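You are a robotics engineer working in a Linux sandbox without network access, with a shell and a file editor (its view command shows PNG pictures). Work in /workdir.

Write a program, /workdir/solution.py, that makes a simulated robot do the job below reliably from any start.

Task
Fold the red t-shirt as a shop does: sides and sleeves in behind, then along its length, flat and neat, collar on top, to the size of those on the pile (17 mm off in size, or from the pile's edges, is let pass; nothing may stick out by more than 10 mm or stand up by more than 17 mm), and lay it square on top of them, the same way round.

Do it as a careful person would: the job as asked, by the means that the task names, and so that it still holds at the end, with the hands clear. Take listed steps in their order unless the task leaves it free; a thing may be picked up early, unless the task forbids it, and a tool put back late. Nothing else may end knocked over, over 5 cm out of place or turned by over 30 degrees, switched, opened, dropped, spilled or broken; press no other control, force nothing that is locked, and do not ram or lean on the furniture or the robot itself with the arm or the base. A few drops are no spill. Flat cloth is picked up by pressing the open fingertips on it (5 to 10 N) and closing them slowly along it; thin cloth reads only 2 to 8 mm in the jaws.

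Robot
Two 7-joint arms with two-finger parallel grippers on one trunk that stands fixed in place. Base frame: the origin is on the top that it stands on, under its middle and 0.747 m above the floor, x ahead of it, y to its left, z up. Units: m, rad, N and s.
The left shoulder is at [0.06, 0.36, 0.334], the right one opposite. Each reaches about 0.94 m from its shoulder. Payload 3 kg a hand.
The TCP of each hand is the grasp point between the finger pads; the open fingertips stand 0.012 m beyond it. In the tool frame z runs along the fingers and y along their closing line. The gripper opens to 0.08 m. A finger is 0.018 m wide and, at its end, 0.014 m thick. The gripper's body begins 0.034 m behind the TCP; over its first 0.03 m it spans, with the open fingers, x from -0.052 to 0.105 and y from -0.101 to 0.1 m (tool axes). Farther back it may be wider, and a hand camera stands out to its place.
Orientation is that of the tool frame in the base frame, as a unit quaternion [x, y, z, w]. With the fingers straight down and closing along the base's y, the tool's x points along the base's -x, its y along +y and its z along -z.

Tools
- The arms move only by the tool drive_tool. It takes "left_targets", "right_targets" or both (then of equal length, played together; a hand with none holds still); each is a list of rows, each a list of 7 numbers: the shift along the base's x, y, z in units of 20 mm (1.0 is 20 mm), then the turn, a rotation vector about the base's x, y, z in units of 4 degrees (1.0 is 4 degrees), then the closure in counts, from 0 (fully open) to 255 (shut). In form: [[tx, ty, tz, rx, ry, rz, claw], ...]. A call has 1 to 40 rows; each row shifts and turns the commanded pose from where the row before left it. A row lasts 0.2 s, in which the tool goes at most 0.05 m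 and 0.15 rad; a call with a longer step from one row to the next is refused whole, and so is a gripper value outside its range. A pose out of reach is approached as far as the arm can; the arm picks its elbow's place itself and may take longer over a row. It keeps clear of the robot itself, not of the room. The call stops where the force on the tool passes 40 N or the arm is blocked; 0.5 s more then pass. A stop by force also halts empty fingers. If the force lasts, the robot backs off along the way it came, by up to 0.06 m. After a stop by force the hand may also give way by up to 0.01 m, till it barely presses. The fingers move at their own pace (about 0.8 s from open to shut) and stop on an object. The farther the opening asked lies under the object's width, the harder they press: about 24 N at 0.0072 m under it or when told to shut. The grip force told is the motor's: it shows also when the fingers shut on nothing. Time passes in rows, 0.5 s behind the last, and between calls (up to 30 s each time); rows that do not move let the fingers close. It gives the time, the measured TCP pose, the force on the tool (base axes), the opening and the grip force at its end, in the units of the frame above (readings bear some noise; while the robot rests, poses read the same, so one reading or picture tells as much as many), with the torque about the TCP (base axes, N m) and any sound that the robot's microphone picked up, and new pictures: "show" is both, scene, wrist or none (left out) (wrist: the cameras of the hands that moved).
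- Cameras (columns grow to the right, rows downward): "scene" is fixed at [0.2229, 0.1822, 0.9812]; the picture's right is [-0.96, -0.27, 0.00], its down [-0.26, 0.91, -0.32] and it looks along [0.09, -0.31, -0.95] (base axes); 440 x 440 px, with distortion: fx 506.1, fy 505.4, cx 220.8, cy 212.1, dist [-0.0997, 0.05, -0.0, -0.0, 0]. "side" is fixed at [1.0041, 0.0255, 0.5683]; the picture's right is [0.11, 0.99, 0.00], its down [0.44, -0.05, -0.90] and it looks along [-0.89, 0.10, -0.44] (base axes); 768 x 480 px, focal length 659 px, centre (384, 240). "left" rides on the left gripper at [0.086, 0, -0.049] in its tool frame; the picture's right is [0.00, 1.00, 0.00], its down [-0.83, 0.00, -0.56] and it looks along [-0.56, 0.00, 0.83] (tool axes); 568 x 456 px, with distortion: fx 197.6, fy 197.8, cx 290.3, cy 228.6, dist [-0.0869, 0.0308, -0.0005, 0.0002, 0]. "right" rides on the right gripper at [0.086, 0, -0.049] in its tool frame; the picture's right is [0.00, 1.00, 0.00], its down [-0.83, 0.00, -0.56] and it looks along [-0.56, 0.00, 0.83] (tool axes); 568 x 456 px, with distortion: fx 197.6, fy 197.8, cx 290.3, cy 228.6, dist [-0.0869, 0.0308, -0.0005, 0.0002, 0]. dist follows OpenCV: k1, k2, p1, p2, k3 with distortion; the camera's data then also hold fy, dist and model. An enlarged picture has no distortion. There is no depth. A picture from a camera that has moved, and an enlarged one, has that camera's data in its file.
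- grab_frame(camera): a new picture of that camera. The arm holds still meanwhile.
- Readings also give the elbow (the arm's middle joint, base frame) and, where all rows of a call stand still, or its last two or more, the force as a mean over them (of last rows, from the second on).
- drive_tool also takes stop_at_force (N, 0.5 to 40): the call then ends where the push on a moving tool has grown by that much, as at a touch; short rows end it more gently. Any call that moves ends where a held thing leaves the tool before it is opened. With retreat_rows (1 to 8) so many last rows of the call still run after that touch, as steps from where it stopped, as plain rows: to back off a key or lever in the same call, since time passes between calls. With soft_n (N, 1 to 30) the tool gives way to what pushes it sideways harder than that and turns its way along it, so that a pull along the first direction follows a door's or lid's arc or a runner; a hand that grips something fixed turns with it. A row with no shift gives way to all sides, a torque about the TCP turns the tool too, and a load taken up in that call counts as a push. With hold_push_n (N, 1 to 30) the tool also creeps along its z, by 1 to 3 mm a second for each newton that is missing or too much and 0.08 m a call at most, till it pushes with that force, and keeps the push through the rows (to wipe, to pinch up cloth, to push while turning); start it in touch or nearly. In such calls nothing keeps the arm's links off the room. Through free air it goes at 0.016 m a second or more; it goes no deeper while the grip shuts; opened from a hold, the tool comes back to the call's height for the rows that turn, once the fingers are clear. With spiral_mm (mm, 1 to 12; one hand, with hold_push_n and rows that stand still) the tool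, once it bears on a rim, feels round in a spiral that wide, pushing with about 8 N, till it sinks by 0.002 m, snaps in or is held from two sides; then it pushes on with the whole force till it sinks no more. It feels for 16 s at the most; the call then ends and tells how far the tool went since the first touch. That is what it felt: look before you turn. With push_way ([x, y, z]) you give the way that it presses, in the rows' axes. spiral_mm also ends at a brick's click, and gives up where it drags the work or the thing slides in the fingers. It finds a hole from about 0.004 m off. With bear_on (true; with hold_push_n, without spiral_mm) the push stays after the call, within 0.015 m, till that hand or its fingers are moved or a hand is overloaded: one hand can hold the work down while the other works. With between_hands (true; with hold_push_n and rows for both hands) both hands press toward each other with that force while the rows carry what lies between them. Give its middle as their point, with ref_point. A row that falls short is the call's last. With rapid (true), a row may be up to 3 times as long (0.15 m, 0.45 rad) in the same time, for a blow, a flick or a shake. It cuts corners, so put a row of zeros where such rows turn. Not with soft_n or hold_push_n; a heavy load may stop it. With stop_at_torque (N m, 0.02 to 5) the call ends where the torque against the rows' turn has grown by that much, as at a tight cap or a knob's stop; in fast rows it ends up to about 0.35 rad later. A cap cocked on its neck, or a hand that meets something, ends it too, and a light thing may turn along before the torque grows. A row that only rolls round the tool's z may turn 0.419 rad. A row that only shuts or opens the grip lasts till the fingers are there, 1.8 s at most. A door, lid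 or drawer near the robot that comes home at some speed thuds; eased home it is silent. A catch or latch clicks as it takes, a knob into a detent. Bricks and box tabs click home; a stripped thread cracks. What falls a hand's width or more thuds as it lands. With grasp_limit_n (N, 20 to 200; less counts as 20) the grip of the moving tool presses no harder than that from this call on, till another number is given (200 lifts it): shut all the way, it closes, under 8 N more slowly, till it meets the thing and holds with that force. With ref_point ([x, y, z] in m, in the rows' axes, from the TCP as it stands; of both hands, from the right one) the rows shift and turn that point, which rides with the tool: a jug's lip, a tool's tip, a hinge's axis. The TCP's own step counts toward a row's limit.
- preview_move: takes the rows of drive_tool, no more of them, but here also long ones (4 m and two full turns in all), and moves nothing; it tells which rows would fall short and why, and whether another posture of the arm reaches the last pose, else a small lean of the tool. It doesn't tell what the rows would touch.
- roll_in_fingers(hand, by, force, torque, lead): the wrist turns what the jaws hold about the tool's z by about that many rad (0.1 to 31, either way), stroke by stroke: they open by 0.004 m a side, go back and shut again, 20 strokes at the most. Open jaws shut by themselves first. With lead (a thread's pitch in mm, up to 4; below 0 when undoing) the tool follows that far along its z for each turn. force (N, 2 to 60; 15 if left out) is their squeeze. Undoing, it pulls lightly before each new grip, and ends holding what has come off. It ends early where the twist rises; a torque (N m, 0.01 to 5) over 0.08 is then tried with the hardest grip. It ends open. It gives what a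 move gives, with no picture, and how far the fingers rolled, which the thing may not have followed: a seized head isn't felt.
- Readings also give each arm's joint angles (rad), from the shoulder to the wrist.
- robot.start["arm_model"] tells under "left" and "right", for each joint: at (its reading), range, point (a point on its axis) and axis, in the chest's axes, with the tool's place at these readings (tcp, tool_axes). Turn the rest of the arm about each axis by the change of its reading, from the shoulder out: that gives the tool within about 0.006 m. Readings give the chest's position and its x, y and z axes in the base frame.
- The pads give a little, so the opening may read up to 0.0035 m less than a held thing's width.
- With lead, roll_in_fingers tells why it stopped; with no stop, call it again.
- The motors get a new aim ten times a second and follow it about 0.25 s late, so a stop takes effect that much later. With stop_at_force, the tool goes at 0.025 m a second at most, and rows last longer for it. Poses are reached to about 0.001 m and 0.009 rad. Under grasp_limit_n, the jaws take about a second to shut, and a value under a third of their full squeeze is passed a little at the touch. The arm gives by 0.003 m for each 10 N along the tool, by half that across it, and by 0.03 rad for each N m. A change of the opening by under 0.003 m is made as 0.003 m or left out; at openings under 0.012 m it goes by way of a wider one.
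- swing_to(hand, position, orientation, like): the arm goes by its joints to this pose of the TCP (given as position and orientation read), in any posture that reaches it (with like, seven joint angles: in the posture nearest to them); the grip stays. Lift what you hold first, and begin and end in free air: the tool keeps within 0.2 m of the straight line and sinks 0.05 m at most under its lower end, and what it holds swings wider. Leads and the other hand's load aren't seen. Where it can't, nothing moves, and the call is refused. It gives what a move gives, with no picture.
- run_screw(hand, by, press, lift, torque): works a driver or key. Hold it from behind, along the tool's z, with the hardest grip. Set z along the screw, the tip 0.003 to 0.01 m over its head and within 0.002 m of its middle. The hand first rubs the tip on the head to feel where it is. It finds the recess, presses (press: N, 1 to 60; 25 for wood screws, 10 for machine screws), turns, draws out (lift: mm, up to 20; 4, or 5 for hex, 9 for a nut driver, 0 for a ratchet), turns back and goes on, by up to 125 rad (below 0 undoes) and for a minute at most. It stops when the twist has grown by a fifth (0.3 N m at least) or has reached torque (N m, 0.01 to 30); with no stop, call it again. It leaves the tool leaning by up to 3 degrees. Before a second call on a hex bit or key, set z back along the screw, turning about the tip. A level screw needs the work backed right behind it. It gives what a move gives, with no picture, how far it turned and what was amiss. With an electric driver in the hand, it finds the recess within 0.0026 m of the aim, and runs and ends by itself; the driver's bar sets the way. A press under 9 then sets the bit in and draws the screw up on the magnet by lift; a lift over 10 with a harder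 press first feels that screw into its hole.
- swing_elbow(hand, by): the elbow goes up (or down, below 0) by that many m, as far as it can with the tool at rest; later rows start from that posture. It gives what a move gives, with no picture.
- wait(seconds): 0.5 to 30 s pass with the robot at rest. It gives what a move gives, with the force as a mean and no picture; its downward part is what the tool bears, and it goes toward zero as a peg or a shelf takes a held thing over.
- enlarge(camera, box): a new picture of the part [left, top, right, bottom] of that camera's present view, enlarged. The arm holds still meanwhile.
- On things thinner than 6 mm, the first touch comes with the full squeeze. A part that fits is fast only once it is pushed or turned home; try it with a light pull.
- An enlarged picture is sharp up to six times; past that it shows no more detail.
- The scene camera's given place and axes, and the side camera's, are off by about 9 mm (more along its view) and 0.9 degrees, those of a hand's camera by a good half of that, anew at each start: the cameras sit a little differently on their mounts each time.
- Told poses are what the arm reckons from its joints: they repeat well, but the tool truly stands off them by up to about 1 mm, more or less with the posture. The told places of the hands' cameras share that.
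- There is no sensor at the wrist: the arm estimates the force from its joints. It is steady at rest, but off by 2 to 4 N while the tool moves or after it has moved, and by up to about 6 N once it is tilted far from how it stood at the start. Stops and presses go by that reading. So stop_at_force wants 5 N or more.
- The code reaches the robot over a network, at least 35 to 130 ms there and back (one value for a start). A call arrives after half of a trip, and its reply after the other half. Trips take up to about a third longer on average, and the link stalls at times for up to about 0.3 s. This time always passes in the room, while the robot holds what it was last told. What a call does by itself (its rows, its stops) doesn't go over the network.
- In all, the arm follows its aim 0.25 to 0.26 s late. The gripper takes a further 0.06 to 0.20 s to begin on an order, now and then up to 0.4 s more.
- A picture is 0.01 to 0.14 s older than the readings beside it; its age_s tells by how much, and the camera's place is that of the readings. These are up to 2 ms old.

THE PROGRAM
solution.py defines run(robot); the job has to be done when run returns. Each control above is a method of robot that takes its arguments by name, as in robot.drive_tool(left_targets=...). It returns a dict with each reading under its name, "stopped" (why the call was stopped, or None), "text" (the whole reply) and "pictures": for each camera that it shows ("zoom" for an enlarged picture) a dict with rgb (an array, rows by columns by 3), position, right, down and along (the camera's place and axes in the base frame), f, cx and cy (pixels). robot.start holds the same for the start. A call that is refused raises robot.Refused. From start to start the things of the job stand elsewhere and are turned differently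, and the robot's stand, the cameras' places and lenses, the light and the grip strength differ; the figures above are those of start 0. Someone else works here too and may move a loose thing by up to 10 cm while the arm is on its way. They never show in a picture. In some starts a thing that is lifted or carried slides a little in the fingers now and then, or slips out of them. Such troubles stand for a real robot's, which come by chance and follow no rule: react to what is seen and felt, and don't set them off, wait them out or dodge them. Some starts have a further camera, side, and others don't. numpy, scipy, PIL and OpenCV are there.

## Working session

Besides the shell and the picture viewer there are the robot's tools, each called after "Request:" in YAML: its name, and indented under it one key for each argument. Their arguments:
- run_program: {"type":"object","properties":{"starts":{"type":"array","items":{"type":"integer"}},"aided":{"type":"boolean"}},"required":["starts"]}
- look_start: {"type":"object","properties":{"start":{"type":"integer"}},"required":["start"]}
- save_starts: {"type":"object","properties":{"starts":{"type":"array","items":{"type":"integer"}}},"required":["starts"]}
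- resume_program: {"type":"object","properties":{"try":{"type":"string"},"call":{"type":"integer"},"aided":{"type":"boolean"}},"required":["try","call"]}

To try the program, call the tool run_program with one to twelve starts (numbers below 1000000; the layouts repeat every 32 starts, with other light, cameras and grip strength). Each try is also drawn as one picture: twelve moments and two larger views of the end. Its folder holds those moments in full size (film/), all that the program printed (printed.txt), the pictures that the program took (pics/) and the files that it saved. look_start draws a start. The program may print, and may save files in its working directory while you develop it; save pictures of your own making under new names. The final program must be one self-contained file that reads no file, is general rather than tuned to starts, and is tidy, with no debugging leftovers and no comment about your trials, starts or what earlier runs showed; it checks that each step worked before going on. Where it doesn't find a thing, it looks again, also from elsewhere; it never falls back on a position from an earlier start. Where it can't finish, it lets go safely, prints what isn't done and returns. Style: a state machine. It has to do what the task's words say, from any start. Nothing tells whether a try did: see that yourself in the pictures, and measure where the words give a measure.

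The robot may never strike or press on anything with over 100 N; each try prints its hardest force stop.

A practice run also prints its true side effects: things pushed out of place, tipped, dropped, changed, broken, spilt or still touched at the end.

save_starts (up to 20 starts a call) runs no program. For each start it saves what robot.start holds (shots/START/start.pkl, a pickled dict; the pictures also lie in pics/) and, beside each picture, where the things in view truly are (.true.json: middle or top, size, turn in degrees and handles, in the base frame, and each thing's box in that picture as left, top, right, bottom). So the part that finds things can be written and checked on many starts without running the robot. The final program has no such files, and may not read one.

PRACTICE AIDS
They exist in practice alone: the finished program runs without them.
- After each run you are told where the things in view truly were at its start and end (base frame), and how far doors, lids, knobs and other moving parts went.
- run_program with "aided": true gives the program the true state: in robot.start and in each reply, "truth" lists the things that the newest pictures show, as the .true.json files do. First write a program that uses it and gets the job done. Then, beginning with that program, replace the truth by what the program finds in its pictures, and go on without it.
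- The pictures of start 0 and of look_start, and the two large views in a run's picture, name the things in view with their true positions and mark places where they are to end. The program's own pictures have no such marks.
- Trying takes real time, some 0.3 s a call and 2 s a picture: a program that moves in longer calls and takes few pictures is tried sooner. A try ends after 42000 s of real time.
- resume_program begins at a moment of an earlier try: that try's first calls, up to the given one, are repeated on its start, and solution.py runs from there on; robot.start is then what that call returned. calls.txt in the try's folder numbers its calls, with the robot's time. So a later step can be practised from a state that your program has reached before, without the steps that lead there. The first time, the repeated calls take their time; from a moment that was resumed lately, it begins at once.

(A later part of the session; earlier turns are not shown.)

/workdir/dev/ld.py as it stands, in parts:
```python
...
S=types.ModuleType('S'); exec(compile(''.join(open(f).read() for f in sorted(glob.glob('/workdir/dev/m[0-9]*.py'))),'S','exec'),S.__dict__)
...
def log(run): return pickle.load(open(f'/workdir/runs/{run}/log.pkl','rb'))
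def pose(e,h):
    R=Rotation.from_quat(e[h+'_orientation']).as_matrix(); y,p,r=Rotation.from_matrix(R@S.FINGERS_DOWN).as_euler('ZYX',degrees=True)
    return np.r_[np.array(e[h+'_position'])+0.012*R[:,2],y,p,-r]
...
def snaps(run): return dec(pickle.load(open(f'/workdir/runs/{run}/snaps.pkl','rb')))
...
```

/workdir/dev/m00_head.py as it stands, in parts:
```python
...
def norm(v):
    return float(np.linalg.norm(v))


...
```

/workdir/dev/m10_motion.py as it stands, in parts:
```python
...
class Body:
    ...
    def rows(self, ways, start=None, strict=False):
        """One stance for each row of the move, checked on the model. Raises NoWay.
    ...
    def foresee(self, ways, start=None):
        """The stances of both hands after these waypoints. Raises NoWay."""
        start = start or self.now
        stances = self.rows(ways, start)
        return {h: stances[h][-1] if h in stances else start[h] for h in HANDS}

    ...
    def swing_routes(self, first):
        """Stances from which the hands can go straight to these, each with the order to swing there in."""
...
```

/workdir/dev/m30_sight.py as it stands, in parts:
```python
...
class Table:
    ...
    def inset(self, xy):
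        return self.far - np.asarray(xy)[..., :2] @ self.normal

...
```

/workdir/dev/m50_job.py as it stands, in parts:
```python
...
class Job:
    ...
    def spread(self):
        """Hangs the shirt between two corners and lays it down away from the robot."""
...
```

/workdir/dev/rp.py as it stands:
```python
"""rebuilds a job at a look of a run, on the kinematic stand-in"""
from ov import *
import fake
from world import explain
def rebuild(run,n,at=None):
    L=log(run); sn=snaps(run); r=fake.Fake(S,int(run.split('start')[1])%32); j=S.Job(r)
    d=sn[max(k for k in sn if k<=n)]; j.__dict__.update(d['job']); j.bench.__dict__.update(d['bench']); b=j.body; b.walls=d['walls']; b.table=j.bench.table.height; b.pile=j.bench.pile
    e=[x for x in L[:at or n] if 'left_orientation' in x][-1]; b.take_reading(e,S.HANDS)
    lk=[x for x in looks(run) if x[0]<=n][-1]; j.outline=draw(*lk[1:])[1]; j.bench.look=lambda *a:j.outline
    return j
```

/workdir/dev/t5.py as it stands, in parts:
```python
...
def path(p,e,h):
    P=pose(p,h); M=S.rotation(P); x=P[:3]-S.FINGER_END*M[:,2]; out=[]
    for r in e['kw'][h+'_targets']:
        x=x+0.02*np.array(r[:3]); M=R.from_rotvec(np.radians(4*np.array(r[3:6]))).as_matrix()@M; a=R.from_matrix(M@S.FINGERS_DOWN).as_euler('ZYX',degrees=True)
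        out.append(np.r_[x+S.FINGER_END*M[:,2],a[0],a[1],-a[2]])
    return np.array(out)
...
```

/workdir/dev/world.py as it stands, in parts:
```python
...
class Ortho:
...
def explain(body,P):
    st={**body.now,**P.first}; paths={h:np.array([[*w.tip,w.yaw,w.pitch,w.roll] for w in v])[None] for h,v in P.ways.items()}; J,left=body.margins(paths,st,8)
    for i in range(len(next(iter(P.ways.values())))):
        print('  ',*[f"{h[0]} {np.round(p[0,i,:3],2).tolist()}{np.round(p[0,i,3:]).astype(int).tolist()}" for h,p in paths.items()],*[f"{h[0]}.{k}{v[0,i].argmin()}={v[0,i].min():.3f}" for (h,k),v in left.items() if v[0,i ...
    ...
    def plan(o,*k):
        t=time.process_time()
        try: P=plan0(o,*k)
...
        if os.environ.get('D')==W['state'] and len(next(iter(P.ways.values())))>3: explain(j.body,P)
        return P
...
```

```bash
cd /workdir/dev; cat world.py; cat fake.py; cat some.sh all.sh sm.sh t17.py
```

```text
"""offline stand-in with scripted cloth: python3 world.py layouts..."""
from ld import *
import fake,time,traceback,math
S.print=lambda *a:None
T0=pickle.load(open('/workdir/dev/truth0.pkl','rb'))
HEAP=np.array([[0.088,-0.086],[0.1,-0.09],[0.105,0.01],[0.085,0.07],[0.005,0.112],[-0.07,0.08],[-0.11,0.02],[-0.1,-0.07],[0.02,-0.09]])
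class Ortho:
    def __init__(s,polys):
        s.rgb=np.full((900,1000,3),190,np.uint8); s.size=np.array([1000,900]); s.position=np.array([.3,0,5.])
        for p,c in polys: cv2.fillPoly(s.rgb,[np.int32(s.project(p)*8)],c,cv2.LINE_AA,3)
    def project(s,p): return (np.asarray(p)[...,1::-1]+[1.0,0.5])/0.002
    def unhidden(s,p): return np.ones(p.shape[:-1],bool)
def job(s):
    r=fake.Fake(S,s); j=S.Job(r)
    P=pickle.load(open(glob.glob(f'/workdir/runs/0*_start{s}/survey.pkl')[0],'rb'))['pictures']
    j.bench.picture=lambda h,data=None:S.Picture(P[h]); j.survey(); j.body.table=j.bench.table.height; j.bench.rest(); return j
def rigid(a,b,p):
    t=S.heading(b[1]-b[0])-S.heading(a[1]-a[0]); return S.Frame(b.mean(0),t).place(p-a.mean(0))
def explain(body,P):
    st={**body.now,**P.first}; paths={h:np.array([[*w.tip,w.yaw,w.pitch,w.roll] for w in v])[None] for h,v in P.ways.items()}; J,left=body.margins(paths,st,8)
    for i in range(len(next(iter(P.ways.values())))):
        print('  ',*[f"{h[0]} {np.round(p[0,i,:3],2).tolist()}{np.round(p[0,i,3:]).astype(int).tolist()}" for h,p in paths.items()],*[f"{h[0]}.{k}{v[0,i].argmin()}={v[0,i].min():.3f}" for (h,k),v in left.items() if v[0,i].min()<dict(reach=.18,aim=-.02,room=.035,gap=.035,floor=.014)[k]])
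def play(s,verbose=False):
    j=job(s); b=j.bench; t=T0[s]['red t-shirt']; c=np.array(t['centre'][:2]); out=[]; shots=[]
    W=dict(poly=S.Frame(c,S.heading(np.array(t['own_corners'][3][:2])-c)+44).place(HEAP),state=None)
    if s==4: b.pile.frame=S.Frame(b.pile.frame.place([.22,0]),b.pile.frame.angle-180)
    pl=lambda:b.pile.frame.place(S.packet_pattern()-[(.22-b.pile.size[0])/2,0]); pile=pl()
    b.picture=lambda h,data=None:Ortho([(pl(),(60,100,150)),(W['poly'],(150,60,50))]+[(W['poly'].mean(0)+0.025*np.array([[1,1],[1,-1],[-1,-1],[-1,1]]),(200,200,200))]*W.get('print',0)); b.enlarged=lambda h,p,_:p
    S.Pile.surface=lambda self,p,lo,hi:np.array([[*self.middle,-0.0045 if lo<0 or j.pats else 0.035]])
    def after(ways):
        st=W['state']; a=np.array([w[2].tip[:2] for w in W['plan'].ways.values()]); e=np.array([w[-3].tip[:2] for w in ways.values()]); w=next(iter(ways.values()))
        if st=='gather': W['poly']=W['poly']+e[0]-a[0]
        elif st in('draw_out','turn_round'): W['poly']=S.Frame(e[0],S.heading(e[0]-w[-6].tip[:2])).place([[0.012,0],[-0.2,0.08],[-0.42,0.11],[-0.43,0.02],[-0.45,0.02],[-0.475,-0.06],[-0.35,-0.1]])
        elif st=='spread':
            f=S.Frame(e.mean(0),S.heading(e[0]-e[1])-90); p=S.pattern(); o=np.mean([v[1].tip[:2] for v in ways.values()],0); p[:,0]=np.minimum(p[:,0],(0.34+S.norm(o-e.mean(0))-0.02)/2); W['poly']=S.Frame(o,f.angle).place(p+[0.02,0])
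        elif st=='smooth': W['poly']=j.frame.place(S.pattern())
        elif st in('fold_side','fold_length'):
            n=S.unit((a-e).sum(0)); p=W['poly']+0.011*n; cut=((a+e)/2@n).mean()+0.003; W['poly']=p-np.maximum(p@n-cut,0)[:,None]*n
            if st=='fold_length':
                W['print']=1
                f=S.Frame(W['poly'].mean(0),S.heading(-n)); o=f.own(W['poly']); W['poly']=f.place(S.pattern(-.0905,.0905,S.LENGTH-.235)-[S.LENGTH-.235-o[:,0].min(),-(o[:,1].min()+o[:,1].max())/2])
        elif st=='slide': W['poly']=rigid(a,e,W['poly']) if len(a)==2 else W['poly']+e[0]-a[0]
        elif st=='carry': W['poly']=pl()
        elif st=='return_pile': W['poly']=W['poly']+e[0]-a[0]
        shots.append((W['poly'].copy(),a,e,st))
    for name in('carry','push'):
        if hasattr(b,name): setattr(b,name,(lambda f:lambda ways,*k:(f(ways,*k),after(ways if isinstance(ways,dict) else ways.ways))[0])(getattr(b,name)))
    press0=b.press
    def press(ways,t): j.bench.robot.floor=next(iter(ways.values())).tip[2]; r=press0(ways,t); j.bench.robot.floor=-0.006; return r
    b.press=press
    plan0=j.body.plan
    def plan(o,*k):
        t=time.process_time()
        try: P=plan0(o,*k)
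        except S.NoWay as e: W['state']!='locate_pile' and out.append(f'[{str(e)[11:]}]' if verbose else 'x'); raise
        if len(next(iter(P.ways.values())))>3: W['plan']=P; W['state'] not in('locate_pile','pat') and out.append(f'{P.cost:.0f}'+(f'/{time.process_time()-t:.0f}s' if time.process_time()-t>2 else ''))
        if os.environ.get('D')==W['state'] and len(next(iter(P.ways.values())))>3: explain(j.body,P)
        return P
    j.body.plan=plan; state=j.size_up
    try:
        for _ in range(int(os.environ.get("N",44))):
            if not state: break
            W['state']=state.__name__
            if not state.__name__.startswith(('inspect','check','make_room','locate','size','finish')): out.append(state.__name__)
            if state.__name__=='slide': out.append(f'({S.wrap(j.goal.angle-j.frame.angle):.0f})')
            if state.__name__==os.environ.get('U'): break
            if state.__name__=='fetch_pile': out.append(str(j.shift.tolist()))
            m=b.pile.middle; state=state()
            if W['state']=='make_room' and j.home is not None: out.append(f'room{np.round(b.pile.middle,2).tolist()}')
    except S.Trouble as e: out.append(f'!!! {e} '+' '.join(f.name for f in traceback.extract_tb(e.__traceback__)[2:]))
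    print(s,*out,flush=True)
    im=Ortho([(np.array([b.table.normal*(b.table.far+d)+S.perp(b.table.normal)*w for d,w in((0,1),(0,-1),(1,-1),(1,1))]),(90,90,90)),(pile,(60,100,150))]+[(np.array([[x,y*k] for x,y in((-.1,.26),(.16,.26),(.16,.46),(-.1,.46))]),(30,30,30)) for k in(1,-1)]+[(np.array([0.06*S.direction(a) for a in range(0,360,30)]),(30,30,30))])
    for i,(p,a,e,st) in enumerate(shots): cv2.polylines(im.rgb,[np.int32(im.project(p))],1,{'g':(0,0,0),'d':(255,255,0),'s':(0,160,0),'l':(255,0,0),'f':(0,0,255)}.get(dict(slide='x',smooth='l').get(st,st[0]),(255,0,255)),2)
    cv2.imwrite(f'/tmp/w/lay{s}.png',im.rgb[200:620,150:850][::-1,::-1,::-1])
if __name__=='__main__':
    for s in map(int,sys.argv[1:]): play(s,os.environ.get('V'))
"""kinematic stand-in for dry runs"""
import pickle, numpy as np, json
from scipy.spatial.transform import Rotation
class Fake:
    fake=True
    class Refused(Exception): pass
    def __init__(s,S,start=0):
        s.S=S; s.start=pickle.load(open(f'/workdir/shots/{start}/start.pkl','rb'))
        s.start['truth']=json.load(open(f'/workdir/shots/{start}/pics/000_scene.true.json'))['things']
        s.l={k:v for k,v in s.start.items() if k not in('pictures','arm_model')}
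        s.arms={h:S.Arm(s.start['arm_model'][h],np.array(s.start['chest position'])) for h in S.HANDS}; s.floor=float(__import__("os").environ.get("Z",-0.006)); s.sunk=dict(left=0,right=0)
    def drive_tool(s,**kw):
        l=dict(s.l); n=0; l['stopped']=None
        for h in s.S.HANDS:
            rows=kw.get(h+'_targets')
            if not rows: continue
            p=np.array(l[h+'_position'])-[0,0,s.sunk[h]]; R=Rotation.from_quat(l[h+'_orientation']).as_matrix(); q=np.array(l[h+'_joint angles']); path=[]
            for r in rows:
                p=p+np.array(r[:3])*0.02; R=Rotation.from_rotvec(np.radians(r[3:6])*4).as_matrix()@R
                if 'stop_at_force' in kw and (p+0.012*R[:,2])[2]<s.floor: p[2]=s.floor-0.012*R[2,2]; l['stopped']='the push grew by as much as was asked'; p[2]+=0.002
                e=Rotation.from_matrix(R@s.S.FINGERS_DOWN).as_euler('ZYX',degrees=True); path.append(np.r_[p+0.012*R[:,2],e*[1,1,-1]])
            q=s.arms[h].follow(q,np.array([path]),4)[0][0,-1]
            s.sunk[h]=max(0,s.floor+0.002-(p+0.012*R[:,2])[2]); l[h+'_position']=list(p+[0,0,s.sunk[h]]); l[h+'_orientation']=list(Rotation.from_matrix(R).as_quat()); l[h+'_joint angles']=list(q); l[h+'_opening']=max(0.003,0.08*(1-rows[-1][6]/255)); n=len(rows)
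        l['t']=round(l['t']+0.5+0.2*n,1); l['text']=''; s.l=l; return l
    def enlarge(s,**kw): return s.l
    def grab_frame(s,**kw): return s.l
    def wait(s,**kw): return s.l
    def swing_to(s,hand,position,orientation,like):
        l=dict(s.l); R=Rotation.from_quat(orientation).as_matrix(); e=Rotation.from_matrix(R@s.S.FINGERS_DOWN).as_euler('ZYX',degrees=True)
        q=s.arms[hand].follow(np.array(like),np.r_[np.array(position)+0.012*R[:,2],e*[1,1,-1]][None,None],30)[0][0,-1]
        l[hand+'_position']=list(position); l[hand+'_orientation']=list(orientation); l[hand+'_joint angles']=list(q); l['t']+=2.8; l['stopped']=None; s.l=l; return l
cd /workdir/dev; export OMP_NUM_THREADS=1 OPENBLAS_NUM_THREADS=1
echo "$@" | tr ' ' '\n' | xargs -P2 -n1 python3 world.py | sort -n | sed 's/draw_out/draw/g;s/fold_//g' | cut -c1-420; python3 lays.py "$@"
cd /workdir/dev; export OMP_NUM_THREADS=1 OPENBLAS_NUM_THREADS=1
timeout 1500 python3 world.py $(seq 0 2 31) > /tmp/w/a0.txt 2>&1 & timeout 1500 python3 world.py $(seq 1 2 31) > /tmp/w/a1.txt 2>&1; wait; sort -n /tmp/w/a0.txt /tmp/w/a1.txt
python3 -c "
from ld import *
sheet([(cv2.imread(f'/tmp/w/lay{s}.png')[:,:,::-1],str(s)) for s in range(32)],5,320,192)"
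# sm.sh RUN: one line of states for each try
for d in /workdir/runs/$1_start*; do echo "== $(basename $d): $(grep '^#\|^END\|HALT\|CRASH' $d/notes.txt | awk '/^#/{ if($3=="inspect") printf "(%s) ",$9; else if($3!~/survey|gauge|align_cameras|make_room|check_folds|measure_pile|size_up|locate_pile|finish/) printf "%s:%s ",$3,substr($2,3,length($2)-3); next}{printf "%s ",$0}' | sed 's/fold_//g;s/lay_by_//g;s/_out//g')"; grep '^PRINT\|^TEXT\|Error' $d/notes.txt | sed "s,^TEXT [0-9]*,TEXT," | cut -c1-150 | uniq -c; done
from world import *
s=int(sys.argv[1]); j=job(s); b=j.bench; sh=j.pile_shift(); st=b.pile.moved(sh); print('pile',b.pile.middle.round(2),round(b.pile.frame.angle),'shift',sh,'cost',b.cost(b.laying(st.frame,st.top+.05,st),pile=st))
for c in eval(sys.argv[2]):
  row=[]
  for a in b.pile.frame.angle+np.arange(-90,91,30):
    f=S.Frame(np.array(c)-0.11*S.direction(a),a); row.append(f"{a:.0f}:{b.cost(b.laying(f,b.table.height,st),25,st):.0f}")
  print(c,*row,flush=True)
```

```bash
cd /workdir/dev; cat m30_sight.py
```

```text
def tones(rgb, ground):
    """The colours in units of the table top's, which is the bright part of the given cells."""
    values = rgb[ground].astype(np.float32)
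    white = np.median(values[values[:, 1] >= np.percentile(values[:, 1], 80)], axis=0)
    return np.moveaxis((cv2.GaussianBlur(rgb.astype(np.float32), (0, 0), 0.7) + 3) / (white + 3), 2, 0)


def is_red(red, green, blue):
    return (red > 1.32 * green) & (red > 1.28 * blue) & (green * green < 1.3 * red * blue)


def is_blue(red, green, blue):
    return (blue > 1.35 * red) & (blue > 1.16 * green)


def is_red_or_blue(*tone):
    return is_red(*tone) | is_blue(*tone)


def largest_patch(mask):
    """The largest connected part of a mask, with its holes filled."""
    mask = cv2.morphologyEx(mask.astype(np.uint8), cv2.MORPH_OPEN, np.ones((3, 3), np.uint8))
    contours = cv2.findContours(mask, cv2.RETR_EXTERNAL, cv2.CHAIN_APPROX_SIMPLE)[0]
    patch = np.zeros_like(mask)
    if contours:
        cv2.drawContours(patch, [max(contours, key=cv2.contourArea)], 0, 1, -1)
    return patch > 0


# ----------------------------------------------------------------------------------------------
# Shapes
#
# A place on a shirt is two numbers: how far up from the hem, and how far to the left of the middle.
# ----------------------------------------------------------------------------------------------

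BODY, SHOULDER, LENGTH = 0.156, 0.419, 0.436
SLEEVE_TIP = np.array([0.33, 0.248])
HALF_SHIRT = np.array([[0, BODY], [0.253, BODY], [0.25, 0.199], SLEEVE_TIP, [0.384, 0.16], [0.421, 0.07],
                       [LENGTH, 0.054], [0.425, 0.03]])
# The parts of the upper edge that may lie folded over: places along each, and the way to stroke it open.
FLAPS = [(np.linspace([0.425, -0.05], [0.425, 0.05], 9), direction(0))] + [
    (np.linspace(first, last, 9) * [1, side], direction(side * way)) for side in (1, -1)
    for first, last, way in (([0.412, 0.1], [0.349, 0.222], 27), ([0.325, 0.243], [0.275, 0.213], 95))]
PACKET = np.array([0.22, 0.18])


def pattern(right=-1.0, left=1.0, bottom=0.0):
    """Points evenly spread round a t-shirt that is cut off at these lines."""
    corners = np.vstack([HALF_SHIRT, HALF_SHIRT[::-1] * [1, -1]])
    for column, bound, sign in ((1, right, 1), (1, left, -1), (0, bottom, 1)):
        kept = []
        for a, b in zip(corners, np.roll(corners, -1, axis=0)):
            in_a, in_b = sign * (a[column] - bound), sign * (b[column] - bound)
            kept += [a] if in_a >= 0 else []
            kept += [a + (b - a) * in_a / (in_a - in_b)] if in_a * in_b < 0 else []
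        corners = np.array(kept)
    corners = np.vstack([corners, corners[:1]])
    run = np.r_[0, np.cumsum(np.linalg.norm(np.diff(corners, axis=0), axis=1))]
    marks = np.arange(0, run[-1], 0.006)
    return np.c_[np.interp(marks, run, corners[:, 0]), np.interp(marks, run, corners[:, 1])]


def packet_pattern(size=PACKET):
    """Points round a folded t-shirt, counted from the middle of its fold."""
    return pattern(-size[1] / 2, size[1] / 2, LENGTH - size[0]) - [LENGTH - size[0], 0]


class Frame:
    """A shirt's own axes on the table: the origin, the heading from hem to collar, and the scales."""

    def __init__(self, origin, angle, scale=(1.0, 1.0)):
        self.origin, self.angle, self.scale = np.array(origin, float), float(angle), np.array(scale, float)
        self.axes = np.array([direction(angle), direction(angle + 90)])

    def place(self, own):
        return self.origin + (np.asarray(own, float) * self.scale) @ self.axes

    def own(self, xy):
        return (np.asarray(xy, float)[..., :2] - self.origin) @ self.axes.T / self.scale

    def toward(self, goal, share, pivot):
        """The frame so far on the way to another, with this place of its own going straight."""
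        turned = Frame((1 - share) * self.place(pivot) + share * goal.place(pivot),
                       self.angle + share * wrap(goal.angle - self.angle))
        return Frame(turned.place(-pivot), turned.angle)


class Outline:
    """A patch of one colour on a level plane, as far as all the pictures agree on it."""

    def __init__(self, pictures, colour, height, table, grid):
        self.grid, self.height = grid, height
        on_table = table.covers(grid.xy)
        self.seen, coloured, ruled_out = np.zeros((3, *grid.shape), bool)
        for picture in pictures:
            rgb, seen = grid.flatten(picture, height)
            seen &= on_table & picture.unhidden(np.dstack([grid.xy, np.full(grid.shape, height)]))
            if seen.any():
                mask = seen & colour(*tones(rgb, seen))
                coloured |= mask
                ruled_out |= seen & ~ndimage.binary_fill_holes(mask)
                self.seen |= seen
        self.mask = largest_patch(self.seen & ~ruled_out)
        self.area = self.mask.sum() * grid.cell ** 2
        self.points, self.print_points = grid.xy[self.mask], grid.xy[self.mask & ~coloured]
        self.printed = len(self.print_points) * grid.cell ** 2
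        self.middle = self.points.mean(axis=0) if self.area else None
        inside, outside, self.in_view, self.plain = (
            grid.cell * (cv2.distanceTransform(m.astype(np.uint8), cv2.DIST_L2, 5) - 0.5)
            for m in (self.mask | ~self.seen, ~self.mask, self.seen, self.mask & coloured))
        self.depths = np.where(self.mask, inside, -outside)

    def depth(self, xy):
        """How far inside the patch these places are."""
        return self.grid.sample(self.depths, xy, -0.1)

    def shows(self, xy):
        return self.grid.sample(self.in_view, xy) > 0.006

    def agreement(self, xy, within=0.007):
        """For each of these places, how well it lies on the outline, from 0 to 1; unseen ones count a half."""
        return np.where(self.shows(xy), np.exp(-(self.depth(xy) / within) ** 2), 0.5)

    def refine(self, frame, points):
        """The frame near this one in which the points lie best on the outline."""
        middle = points.mean(axis=0)

        def framed(x):
            trial = Frame((0, 0), frame.angle + 300 * x[2], frame.scale * (1 + 5 * x[3:]))
            return Frame(frame.place(middle) + x[:2] - trial.place(middle), trial.angle, trial.scale)

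        def gaps(x):
            trial = framed(x)
            xy = trial.place(points)
            return np.r_[self.depth(xy) * self.shows(xy), np.repeat(0.015 * (trial.scale - 1), 8)]

        x = np.zeros(5)
        for softness in (0.01, 0.003):
            x = optimize.least_squares(gaps, x, loss="cauchy", f_scale=softness, x_scale=0.01, max_nfev=15).x
        return framed(x)

    def fit(self, points, angles=range(0, 360, 4)):
        """The frame in which a pattern lies best on the outline, going by its lower edge."""
        angles, cells, bottom = np.array(angles, float), self.points[::5], points[:, 0].min()
        low = points[points[:, 0] < bottom + 0.05, 1]
        frames = []
        for angle in angles:
            own = Frame((0, 0), angle).own(cells)
            edge = np.percentile(own[:, 0], 2) - 0.006
            across = np.percentile(own[own[:, 0] < edge + 0.05, 1], [2, 98]).mean()
            frames.append(Frame(Frame((0, 0), angle).place([edge - bottom, across - (low.min() + low.max()) / 2]), angle))
        scores = np.array([self.agreement(f.place(points), 0.014).mean() for f in frames])
        best = []
        while len(best) < 4 and scores.max() > 0:
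            best.append(self.refine(frames[scores.argmax()], points))
            scores[np.abs(wrap(angles - angles[scores.argmax()])) < 25] = 0
        return max(best, key=lambda f: self.agreement(f.place(points), 0.005).mean() - np.abs(f.scale - 1).sum())

    def hem(self):
        """The frame of a t-shirt whose hem lies flat on the robot's side of the patch; None if there is no such hem."""
        points = pattern()[pattern()[:, 0] < 0.06]
        frame = self.fit(points, range(-60, 61, 4))
        agreement, parts = self.agreement(frame.place(points), 0.01), np.sign(points[:, 1]) * (points[:, 0] > 0.004)
        fits = all(agreement[parts == part].mean() > 0.8 for part in (-1, 0, 1)) and abs(frame.scale[1] - 1) < 0.08
        return Frame(frame.origin, frame.angle) if fits else None

    def hull(self):
        return cv2.convexHull(self.points.astype(np.float32))[:, 0]

    def tip(self, place, inset):
        """A place to pinch the corner near this place, and the heading in which that corner points."""
        near = self.points[np.linalg.norm(self.points - place, axis=1) < 0.04]
        outward = unit(place - near.mean(axis=0))
        return place - inset * outward, heading(outward)

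    def edge(self, frame, axis, side, first, last):
        """The frame's own places on the edge that faces along one of its axes, from first to last on the other."""
        own = frame.own(self.points)
        slices = [own[np.abs(own[:, 1 - axis] - mark) < 0.003] for mark in np.arange(first, last, 0.006)]
        places = np.reshape([cells[np.argmax(side * cells[:, axis])] for cells in slices if len(cells)], (-1, 2))
        return places[self.shows(frame.place(places))]

    def shortfall(self, places, way):
        """How far the patch ends short of each of these places, going along this way; zero where that end is not in view."""
        backs = np.arange(0, 0.26, 0.003)
        short = backs[(self.depth(places[:, None] - np.outer(backs, way)) > 0).argmax(axis=1)]
        return short * self.shows(places - np.outer(short, way))

    def farthest(self, place):
        return self.points[np.linalg.norm(self.points - place, axis=1).argmax()]


# ----------------------------------------------------------------------------------------------
# The table and the pile
# ----------------------------------------------------------------------------------------------

# The plates under the arms: the middle of the left one, and half their size.
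PLATE, PLATE_HALF = np.array([0.03, 0.36]), np.array([0.13, 0.10])
# How far under its top a folded shirt is widest.
ROUNDING = 0.009


def box_distance(offsets, half):
    beyond = np.abs(offsets) - half
    return np.linalg.norm(np.maximum(beyond, 0), axis=-1) + np.minimum(beyond.max(axis=-1), 0)


def beside_plates(xy):
    return box_distance(np.stack([xy[..., 0], np.abs(xy[..., 1])], -1) - PLATE, PLATE_HALF)


class Table:
    """The top that the robot stands on: its height, its front edge and its sides."""

    def __init__(self, pictures, height):
        self.height = height
        grid, slopes = Grid((-0.1, -0.9), (0.9, 0.9), 0.004), []
        for picture in pictures:
            rgb, seen = grid.flatten(picture, self.height)
            tone = cv2.GaussianBlur(np.log(rgb.astype(np.float32) + 12), (0, 0), 1.0)
            slopes.append((*np.gradient(tone, axis=(0, 1)), cv2.erode(seen.astype(np.uint8), grid.disc(0.012))))

        def nearest_edge(angles, fars, along, contrast=0.06):
            """Heading and distance of the nearest long straight edge, and how clear it is."""
            score = np.zeros((len(angles), len(fars)))
            for row, normal in zip(score, map(direction, angles)):
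                cells = np.round(grid.index(fars[:, None, None] * normal + along[:, None] * perp(normal))).astype(int)
                cells = tuple(np.moveaxis(np.clip(cells, 0, np.array(grid.shape) - 1), 2, 0))
                edges = [(np.linalg.norm(dx[cells] * normal[0] + dy[cells] * normal[1], axis=-1)
                          - 2 * np.linalg.norm(dy[cells] * normal[0] - dx[cells] * normal[1], axis=-1)) * seen[cells]
                         for dx, dy, seen in slopes]
                row += np.clip(np.max(edges, axis=0) / contrast, 0, 1).mean(axis=1)
            profile = score.max(axis=0)
            first = int(np.argmax(profile > 0.7 * profile.max()))
            peak = first + int(np.argmax(profile[first:first + 8]))
            return angles[np.argmax(score[:, peak])], fars[peak], profile[peak]

        along = np.arange(-0.42, 0.421, 0.012)
        angle, far, _ = nearest_edge(np.arange(-45, 45.1), np.arange(0.24, 0.86, 0.004), along)
        angle, self.far, _ = nearest_edge(angle + np.arange(-2, 2.1, 0.25), far + np.arange(-0.012, 0.03, 0.002), along, 1.0)
        self.normal, self.sides, self.leeway = direction(angle), [], math.inf
        for side in (1, -1):
            outward = side * perp(self.normal)
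            least = PLATE * [1, side] @ outward + 0.08
            _, far, clear = nearest_edge([heading(outward)], np.arange(least + 0.03, 0.82, 0.004),
                                         -side * (self.far - np.arange(0.02, 0.3, 0.008)))
            self.sides.append((outward, far if clear > 0.6 else least))

    def inset(self, xy):
        return self.far - np.asarray(xy)[..., :2] @ self.normal

    def settle_sides(self, places):
        """Moves the sides out as far as these places, which are known to be on the top, and disregards all beyond."""
        self.sides, self.leeway = [(outward, max(far, (places @ outward).max())) for outward, far in self.sides], 0.05

    def covers(self, xy):
        return np.all([self.inset(xy) > 0.002] + [xy @ outward < far + self.leeway for outward, far in self.sides], axis=0)


class Pile:
    """The folded shirts: the height of their top, and its frame with the origin in the middle of the fold."""

    def __init__(self, pictures, table):
        wide = Grid((-0.1, -0.85), (0.8, 0.85), 0.005)
        found = max((Outline([p], is_blue, table.height + 0.05, table, wide) for p in pictures), key=lambda o: o.area)
        if found.area < 0.02:
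            raise Trouble("the pile is not in sight")
        self.middle, self.top = found.middle, table.height + 0.06
        self.measure(pictures, table)

    def measure(self, pictures, table):
        outline = Outline(pictures, is_blue, self.top - ROUNDING, table, Grid(self.middle - 0.25, self.middle + 0.25, 0.0015))
        if outline.area < 0.02:
            raise Trouble("the pile is not in sight")
        fitted = outline.fit(packet_pattern())
        frame = Frame(fitted.origin, fitted.angle)
        own = frame.own(outline.points)
        self.size = np.ptp(own, axis=0)
        self.frame = Frame(frame.place(own.min(axis=0) + [0, self.size[1] / 2]), frame.angle)
        self.middle = self.frame.place([self.size[0] / 2, 0])

    def surface(self, pictures, lowest, highest):
        """Points all over the pile, short of its rim, with their heights above its top."""
        points = relief(pictures, Grid(self.middle - 0.17, self.middle + 0.17, 0.0012), self.top + np.arange(lowest, highest, 0.001))
        return points[self.beside(points) < -0.022] - self.top * UP

    def moved(self, shift):
        """The pile as it would stand after this shift."""
        pile = copy.copy(self)
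        pile.frame, pile.middle = Frame(self.frame.origin + shift, self.frame.angle), self.middle + shift
        return pile

    def overhang(self, xy):
        """How far these places reach beyond the fold and the right side, and beyond the collar and the left side."""
        own = self.frame.own(xy) - [self.size[0] / 2, 0]
        return np.array([-own.min(axis=0), own.max(axis=0)]) - self.size / 2

    def beside(self, xy):
        return box_distance(self.frame.own(xy) - [self.size[0] / 2, 0], self.size / 2 + 0.006)

    def distance(self, points):
        return np.maximum(self.beside(points), points[..., 2] - self.top)
```

```bash
cd /workdir/dev; cat > d1.py <<'E'
from rp import *
j=rebuild('076_start261',128); b=j.body
def handle(plan,t):
    explain(b,plan)
    for h in S.HANDS: print(h,plan.first[h].q.round(2),b.now[h].q.round(2))
    for st,o in b.swing_routes(plan.first): print(o,[(st[h].pose.round(2).tolist(),st[h].q.round(2).tolist()) for h in o])
    first={h:w[:1] for h,w in plan.ways.items()}
    try: s=b.foresee(first); print([s[h].q.round(2) for h in S.HANDS]); b.rows(plan.ways,s,strict=True)
    except S.NoWay as e: print(e)
j.handle=handle; j.spread()
print(b.arms['left'].limits, b.walls)
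E
python3 d1.py 2>&1 | cut -c1-330; grep -n "PRINT" ../runs/076_start261/notes.txt | head -5; grep -c swing_to ../runs/076_start*/calls.txt; grep -il "refus" ../runs/07*/calls.txt
```

```text
   l [0.24, 0.13, 0.09][-4, 8, 0] r [0.54, -0.22, 0.09][18, -12, 0] l.reach3=0.061
   l [0.24, 0.13, 0.03][-4, 8, 0] r [0.54, -0.22, 0.03][18, -12, 0] l.reach3=0.109
   l [0.24, 0.13, -0.0][-4, 8, 0] r [0.54, -0.22, -0.0][18, -12, 0] l.reach3=0.149
   l [0.37, 0.25, 0.36][-30, 41, 9] r [0.37, -0.22, 0.36][-35, -4, 11]
   l [0.21, 0.25, 0.36][-23, 32, -18] r [0.21, -0.22, 0.36][-42, 21, 21]
   l [0.24, 0.25, 0.29][-19, 28, -15] r [0.24, -0.22, 0.29][-50, 21, 19]
   l [0.53, 0.25, 0.02][-16, 5, -1] r [0.53, -0.22, 0.02][-60, -7, -4] r.room0=0.035 r.floor5=0.014
   l [0.53, 0.25, 0.02][-16, 5, -1] r [0.53, -0.22, 0.02][-60, -7, -4] r.room0=0.035 r.floor5=0.014
   l [0.53, 0.25, 0.02][-16, 5, -1] r [0.53, -0.22, 0.02][-60, -7, -4] r.room0=0.035 r.floor5=0.014
   l [0.53, 0.25, 0.05][-16, 5, -1] r [0.53, -0.22, 0.05][-60, -7, -4] r.room0=0.035
   l [0.51, 0.24, 0.12][-16, 1, 0] r [0.51, -0.22, 0.12][-71, 0, 2] r.room0=0.034
left [ 0.71 -0.13  0.23  2.98  0.36  0.41  0.53] [ 0.3  -0.35  0.06  2.11  0.11  1.63  0.34]
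right [ 0.01  0.29  0.22  2.51 -0.28  0.16  0.18] [ 0.04 -0.37  0.27  2.11  0.17  1.64  0.27]
('left', 'right') [([0.24, 0.13, 0.09, -3.95, 8.34, 0.0], [0.71, -0.13, 0.23, 2.98, 0.36, 0.41, 0.53]), ([0.54, -0.22, 0.09, 17.75, -11.62, 0.0], [0.01, 0.29, 0.22, 2.51, -0.28, 0.16, 0.18])]
('left', 'right') [([0.42, 0.2, 0.36, -3.95, 8.34, 0.0], [0.43, -0.41, -0.03, 2.37, 0.04, 1.32, 0.32]), ([0.42, -0.2, 0.36, 17.75, -11.62, 0.0], [0.02, -0.68, 0.37, 2.62, 0.27, 0.98, -0.11])]
('left', 'right') [([0.35, 0.27, 0.46, -3.95, 8.34, 0.0], [0.41, -0.7, -0.1, 2.32, -0.03, 1.65, 0.26]), ([0.49, -0.27, 0.46, 17.75, -11.62, 0.0], [-0.17, -0.55, 0.29, 2.29, 0.21, 1.2, -0.28])]
[array([ 0.57, -0.13,  0.38,  2.97,  0.41,  0.42,  0.49]), array([ 0.03,  0.28,  0.2 ,  2.51, -0.26,  0.15,  0.17])]
[[-2.86234  2.86234]
 [-1.72788  1.72788]
 [-2.86234  2.86234]
 [ 0.75     3.03687]
 [-2.86234  2.86234]
 [-0.57596  3.12414]
 [-3.64774  2.07694]] [(array([ 0.9953962 , -0.09584575]), np.float64(0.6680000000000004)), (array([-0.9953962 ,  0.09584575]), np.float64(0.2546811593854132))]
31:PRINT spread: not enough reach for the left arm near [0.27 0.21 0.17]
38:PRINT spread: not enough reach for the left arm near [0.27 0.21 0.17]
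45:PRINT spread: not enough reach for the left arm near [0.28 0.22 0.18]
52:PRINT spread: not enough reach for the left arm near [0.27 0.21 0.17]
59:PRINT spread: not enough reach for the left arm near [0.31 0.29 0.25]
../runs/076_start261/calls.txt:1
../runs/076_start262/calls.txt:45
../runs/076_start267/calls.txt:25
../runs/076_start270/calls.txt:27
../runs/076_start271/calls.txt:40
../runs/076_start273/calls.txt:9
```

```bash
cd /workdir/dev; cat t7.py; cat > t18.py <<'E'
from ld import *
import re
for d in sorted(sum([glob.glob(f'/workdir/runs/{r}_start*') for r in sys.argv[1:]],[])):
    run=os.path.basename(d)
    try: N=open(d+'/notes.txt').read().split('\n'); L=log(run)
    except Exception: continue
    out=[]; st=[(i,l) for i,l in enumerate(N) if l.startswith('#')]
    for k,(i,l) in enumerate(st):
        name=l.split()[2]; n=int(l.split()[0][1:])
        if name in('spread','draw_out','turn_round','gather'):
            nxt=st[k+1][0] if k+1<len(st) else len(N)
            pl=[x for x in N[i:nxt] if x.startswith('   plan')]
            if not pl: continue
            P=np.array([eval(x) for x in re.findall(r'[lr] (\[[^\]]*\])',pl[-1])])
            T=[t for e in L[:n] for t in e.get('truth') or [] if t['name']=='red t-shirt']
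            if not T: continue
            C=np.array(T[-1]['own_corners']+[T[-1]['neck']])[:,:2]
            ids=''.join(('0123n'[j] if dd[j]<(0.05 if j<4 else 0.08) else '?') for p in P for dd in [np.linalg.norm(C-p,axis=1)] for j in [dd.argmin()])
            bad='!' if any('PRINT' in x for x in N[i:nxt]) else ''
            out.append(name[0].upper()+ids+(f'/{np.linalg.norm(P[0]-P[1]):.2f}'.replace('0.','') if len(P)>1 else '')+bad)
        elif name in('smooth','fold_side','carry') and out[-1:]!=[name[:2]]: out.append(name[:2])
    print(run[:3],run[9:],f'L{int(run[9:])%32}',*out)
E
python3 t18.py 068 069 070 071 072 073 074 076
```

```text
"""t7.py run...: strip and packet widths"""
from ov import *
ims=[]
for run in sys.argv[1:]:
    sn=snaps(run)
    for n,ps,b,T,grips in looks(run):
        if not T or not grips and T['lies_open']>0.3: continue
        k=min([k for k in sn if k>=n+8],default=None); J=sn[max(k for k in sn if k<=n)]['job']
        if len(J['edges'])<2: continue
        im,o=draw(ps,b,T,grips); strip=o.area>0.055; pat=S.pattern(-.087,.087) if strip else S.packet_pattern(np.array([.225,.179]))
        f=o.fit(pat,J['frame'].angle+np.arange(-40,41,4)); f=S.Frame(f.origin,f.angle); own=f.own(o.points); xs=(.02,.1,.2,.3,.38) if strip else (.02,.07,.12,.17)
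        print(run,n,'size',(1000*np.ptp(own,axis=0)).round(),[(round(1000*q.min()),round(1000*q.max())) for x in xs for q in [own[np.abs(own[:,0]-x)<.006,1]] if len(q)],'N',(1000*f.own(T['neck'])).round(),'top',round(T['top_z']-b['table'].height,3),'grips',[(1000*f.own(g[:2])).round().tolist() for g in grips])
        g=S.Grid((-0.03,-0.13),(0.47 if strip else 0.28,0.13),0.0008); xy=f.place(g.xy); p=min(ps,key=lambda p:S.norm(p.position[:2]-o.middle)); px=p.project(np.dstack([xy,np.full(g.shape,o.height+(0 if strip else .007))])).astype(np.float32)
        im=cv2.remap(p.rgb,px[...,0],px[...,1],cv2.INTER_LINEAR)
        for P in grips:
            d=S.direction(P[3]+90)*0.018; cv2.line(im,*[tuple(np.int32(g.index(f.own(q))[::-1])) for q in(P[:2]-d,P[:2]+d)],(0,255,255),2)
        out=np.zeros((626,326,3),np.uint8); im=im[:626,:326]; out[:im.shape[0],:im.shape[1]]=im; ims.append((np.ascontiguousarray(out[::-1,::-1]),f'{run} {n}'))
sheet(ims,6,250,480)
068 133 L5
069 133 L5
070 133 L5
071 133 L5
072 133 L5
073 160 L0 D3 S23/43 sm fo ca
073 162 L2 D3 S?3/43 S23/45 sm fo
073 164 L4 G1 D3 S13/42 S23/42 sm fo
073 169 L9 D3 S?3/42! S?3/41! S?3/42 S23/43 sm S13/47 S23/41 sm fo ca
073 171 L11 D3 S13/40 S23/39 sm S20/45 S23/37 T2 S32/43 sm T3 S13/42
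073 175 L15 D3 S23/42 sm S?0/47 D1 S?1/43 S?1/34 S?0/44 S?0/36 D2
074 192 L0 D3 S13/47 S23/45 sm fo ca
074 194 L2 D3 S?3/43 D2 S23/46 sm fo ca
074 196 L4 G1 D3 S13/43 S23/41 sm fo sm fo ca
074 200 L8 D3 S23/46 sm fo ca
074 205 L13 D3 S23/45 sm fo
074 211 L19 G1 D3 S13/44 S23/45 sm fo ca
076 261 L5 G1 D3 S13/46 S23/46! S23/46! S23/46! S23/46! S23/46! S23/46! S23/46!
076 262 L6 D3 S23/44 sm fo Dn S1n/43 S0n/40 S1n/41 S?n/37 S1n/38 S1n/36 D3 S13/44 S23/42 sm fo ca G3
076 267 L11 D3 S?3/42 S23/45 sm fo ca G? Dn S1n/40 S0n/42
076 270 L14 D3 S?3/42 S23/42 sm fo ca G?
076 271 L15 D3 S23/43 S13/45 D2 S23/46 fo sm fo ca G? D1! D1! D1! D1! D1! D1!
076 273 L17 D3 S13/45 S23/36 sm S13/36
```

```bash
cd /workdir/dev; cat > t19.py <<'E'
from ld import *
import re
for run in sys.argv[1:]:
    d='/workdir/runs/'+run; N=open(d+'/notes.txt').read().split('\n'); L=log(run); sn=snaps(run); tb=sn[max(sn)]['bench']['table']
    st=[(int(l.split()[0][1:]),l.split()[2]) for l in N if l.startswith('#')]
    for (n,name),(m,_) in zip(st,st[1:]+[(len(L),'')]):
        if name!='spread': continue
        es=[e for e in L[n:m] if e['call']=='drive_tool' and e['kw'].get('left_targets') and e['kw']['left_targets'][0][6]==255 and len(e['kw']['left_targets'])>15]
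        if not es: continue
        e=es[-1]; out=[]
        for h in S.HANDS:
            R=np.array(e['kw'][h+'_targets'])[:,:3]*.02; P=np.array(e[h+'_position'])-np.cumsum(R[::-1],0)[::-1]+R; ins=tb.inset(P)
            k=ins.argmax(); j=k+np.argmax(ins[k:]<ins[-1]+0.006); out.append(f'{h[0]} in {ins[k]:.3f}->{ins[-1]:.3f} drop {P[j,2]-P[-1,2]:.3f}')
        T=[t for x in L[m:m+8] for t in x.get('truth') or [] if t['name']=='red t-shirt']
        print(run,n,*out,*([np.round(tb.inset(np.array(T[0]['own_corners']+[T[0]['neck'],T[0]['centre']])),2)] if T else []))
E
python3 t19.py 076_start267 076_start273 076_start270 076_start271 073_start171 073_start175 074_start194; ls ../runs/076_start273 | head -20
```

```text
076_start267 66 l in 0.294->0.011 drop 0.036 r in 0.335->0.045 drop 0.036 [0.22 0.08 0.17 0.04 0.16 0.07]
076_start267 83 l in 0.294->0.011 drop 0.037 r in 0.336->0.048 drop 0.037 [ 0.32  0.3  -0.    0.04  0.09  0.11]
076_start267 324 l in 0.294->0.011 drop 0.036 r in 0.335->0.044 drop 0.036 [0.19 0.03 0.14 0.25 0.02 0.08]
076_start267 341 l in 0.291->0.010 drop 0.036 r in 0.336->0.046 drop 0.036 [-0.09  0.08 -0.1  -0.05 -0.01 -0.03]
076_start273 66 l in 0.322->0.103 drop 0.104 r in 0.229->0.012 drop 0.104 [ 0.12  0.12  0.28 -0.01  0.13  0.08]
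076_start273 85 l in 0.313->0.097 drop 0.100 r in 0.233->0.012 drop 0.100 [ 0.24  0.24  0.08 -0.    0.07  0.08]
076_start273 116 l in 0.323->0.099 drop 0.100 r in 0.231->0.010 drop 0.100 [ 0.   -0.    0.04 -0.03  0.06  0.03]
076_start270 67 l in 0.349->0.124 drop 0.086 r in 0.245->0.009 drop 0.086 [0.21 0.06 0.26 0.   0.16 0.1 ]
076_start270 84 l in 0.350->0.124 drop 0.086 r in 0.243->0.009 drop 0.086 [ 0.28  0.36  0.12 -0.02  0.1   0.12]
076_start271 67 l in 0.300->0.011 drop 0.033 r in 0.317->0.020 drop 0.033 [ 0.28  0.22 -0.01  0.03  0.09  0.07]
076_start271 85 l in 0.328->0.107 drop 0.100 r in 0.226->0.006 drop 0.100 [ 0.19  0.12  0.27 -0.03  0.08  0.09]
076_start271 120 l in 0.298->0.011 drop 0.033 r in 0.317->0.024 drop 0.033 [ 0.26  0.28 -0.01  0.03  0.08  0.08]
073_start171 55 l in 0.290->0.038 drop 0.069 r in 0.339->0.080 drop 0.069 [ 0.08 -0.    0.29  0.08  0.19  0.1 ]
073_start171 72 l in 0.288->0.040 drop 0.069 r in 0.341->0.082 drop 0.069 [0.27 0.29 0.05 0.09 0.1  0.11]
073_start171 121 l in 0.319->0.106 drop 0.107 r in 0.252->0.040 drop 0.107 [0.03 0.2  0.12 0.21 0.19 0.1 ]
073_start171 140 l in 0.331->0.103 drop 0.092 r in 0.264->0.037 drop 0.092 [0.22 0.2  0.12 0.07 0.05 0.09]
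073_start171 174 l in 0.290->0.038 drop 0.069 r in 0.339->0.080 drop 0.069 [ 0.29  0.33  0.08  0.02 -0.01  0.12]
073_start171 237 l in 0.289->0.037 drop 0.069 r in 0.339->0.081 drop 0.069
073_start175 55 l in 0.406->0.240 drop 0.135 r in 0.205->0.037 drop 0.135 [0.24 0.33 0.25 0.05 0.12 0.16]
073_start175 131 l in 0.280->0.061 drop 0.102 r in 0.259->0.036 drop 0.102 [0.04 0.19 0.02 0.16 0.07 0.06]
073_start175 166 l in 0.296->0.038 drop 0.064 r in 0.316->0.050 drop 0.064 [0.22 0.02 0.25 0.02 0.09 0.08]
073_start175 183 l in 0.307->0.037 drop 0.051 r in 0.326->0.047 drop 0.051 [0.23 0.04 0.11 0.26 0.14 0.13]
073_start175 202 l in 0.294->0.038 drop 0.064 r in 0.313->0.054 drop 0.064 [0.06 0.15 0.08 0.27 0.11 0.09]
073_start175 221 l in 0.294->0.038 drop 0.063 r in 0.315->0.048 drop 0.063 [0.07 0.22 0.26 0.13 0.02 0.11]
074_start194 59 l in 0.347->0.032 drop 0.005 r in 0.353->0.028 drop 0.005 [0.21 0.   0.3  0.03 0.24 0.12]
074_start194 94 l in 0.342->0.030 drop 0.005 r in 0.354->0.029 drop 0.005 [0.31 0.33 0.02 0.04 0.11 0.12]
calls.txt
film
film.png
log.pkl
notes.txt
p002_left.pkl
p003_right.pkl
p005_left.pkl
p006_right.pkl
p007_zoom.pkl
p008_zoom.pkl
p011_left.pkl
p012_zoom.pkl
p018_right.pkl
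p019_zoom.pkl
p023_left.pkl
p024_right.pkl
p026_left.pkl
p027_right.pkl
p029_left.pkl
```

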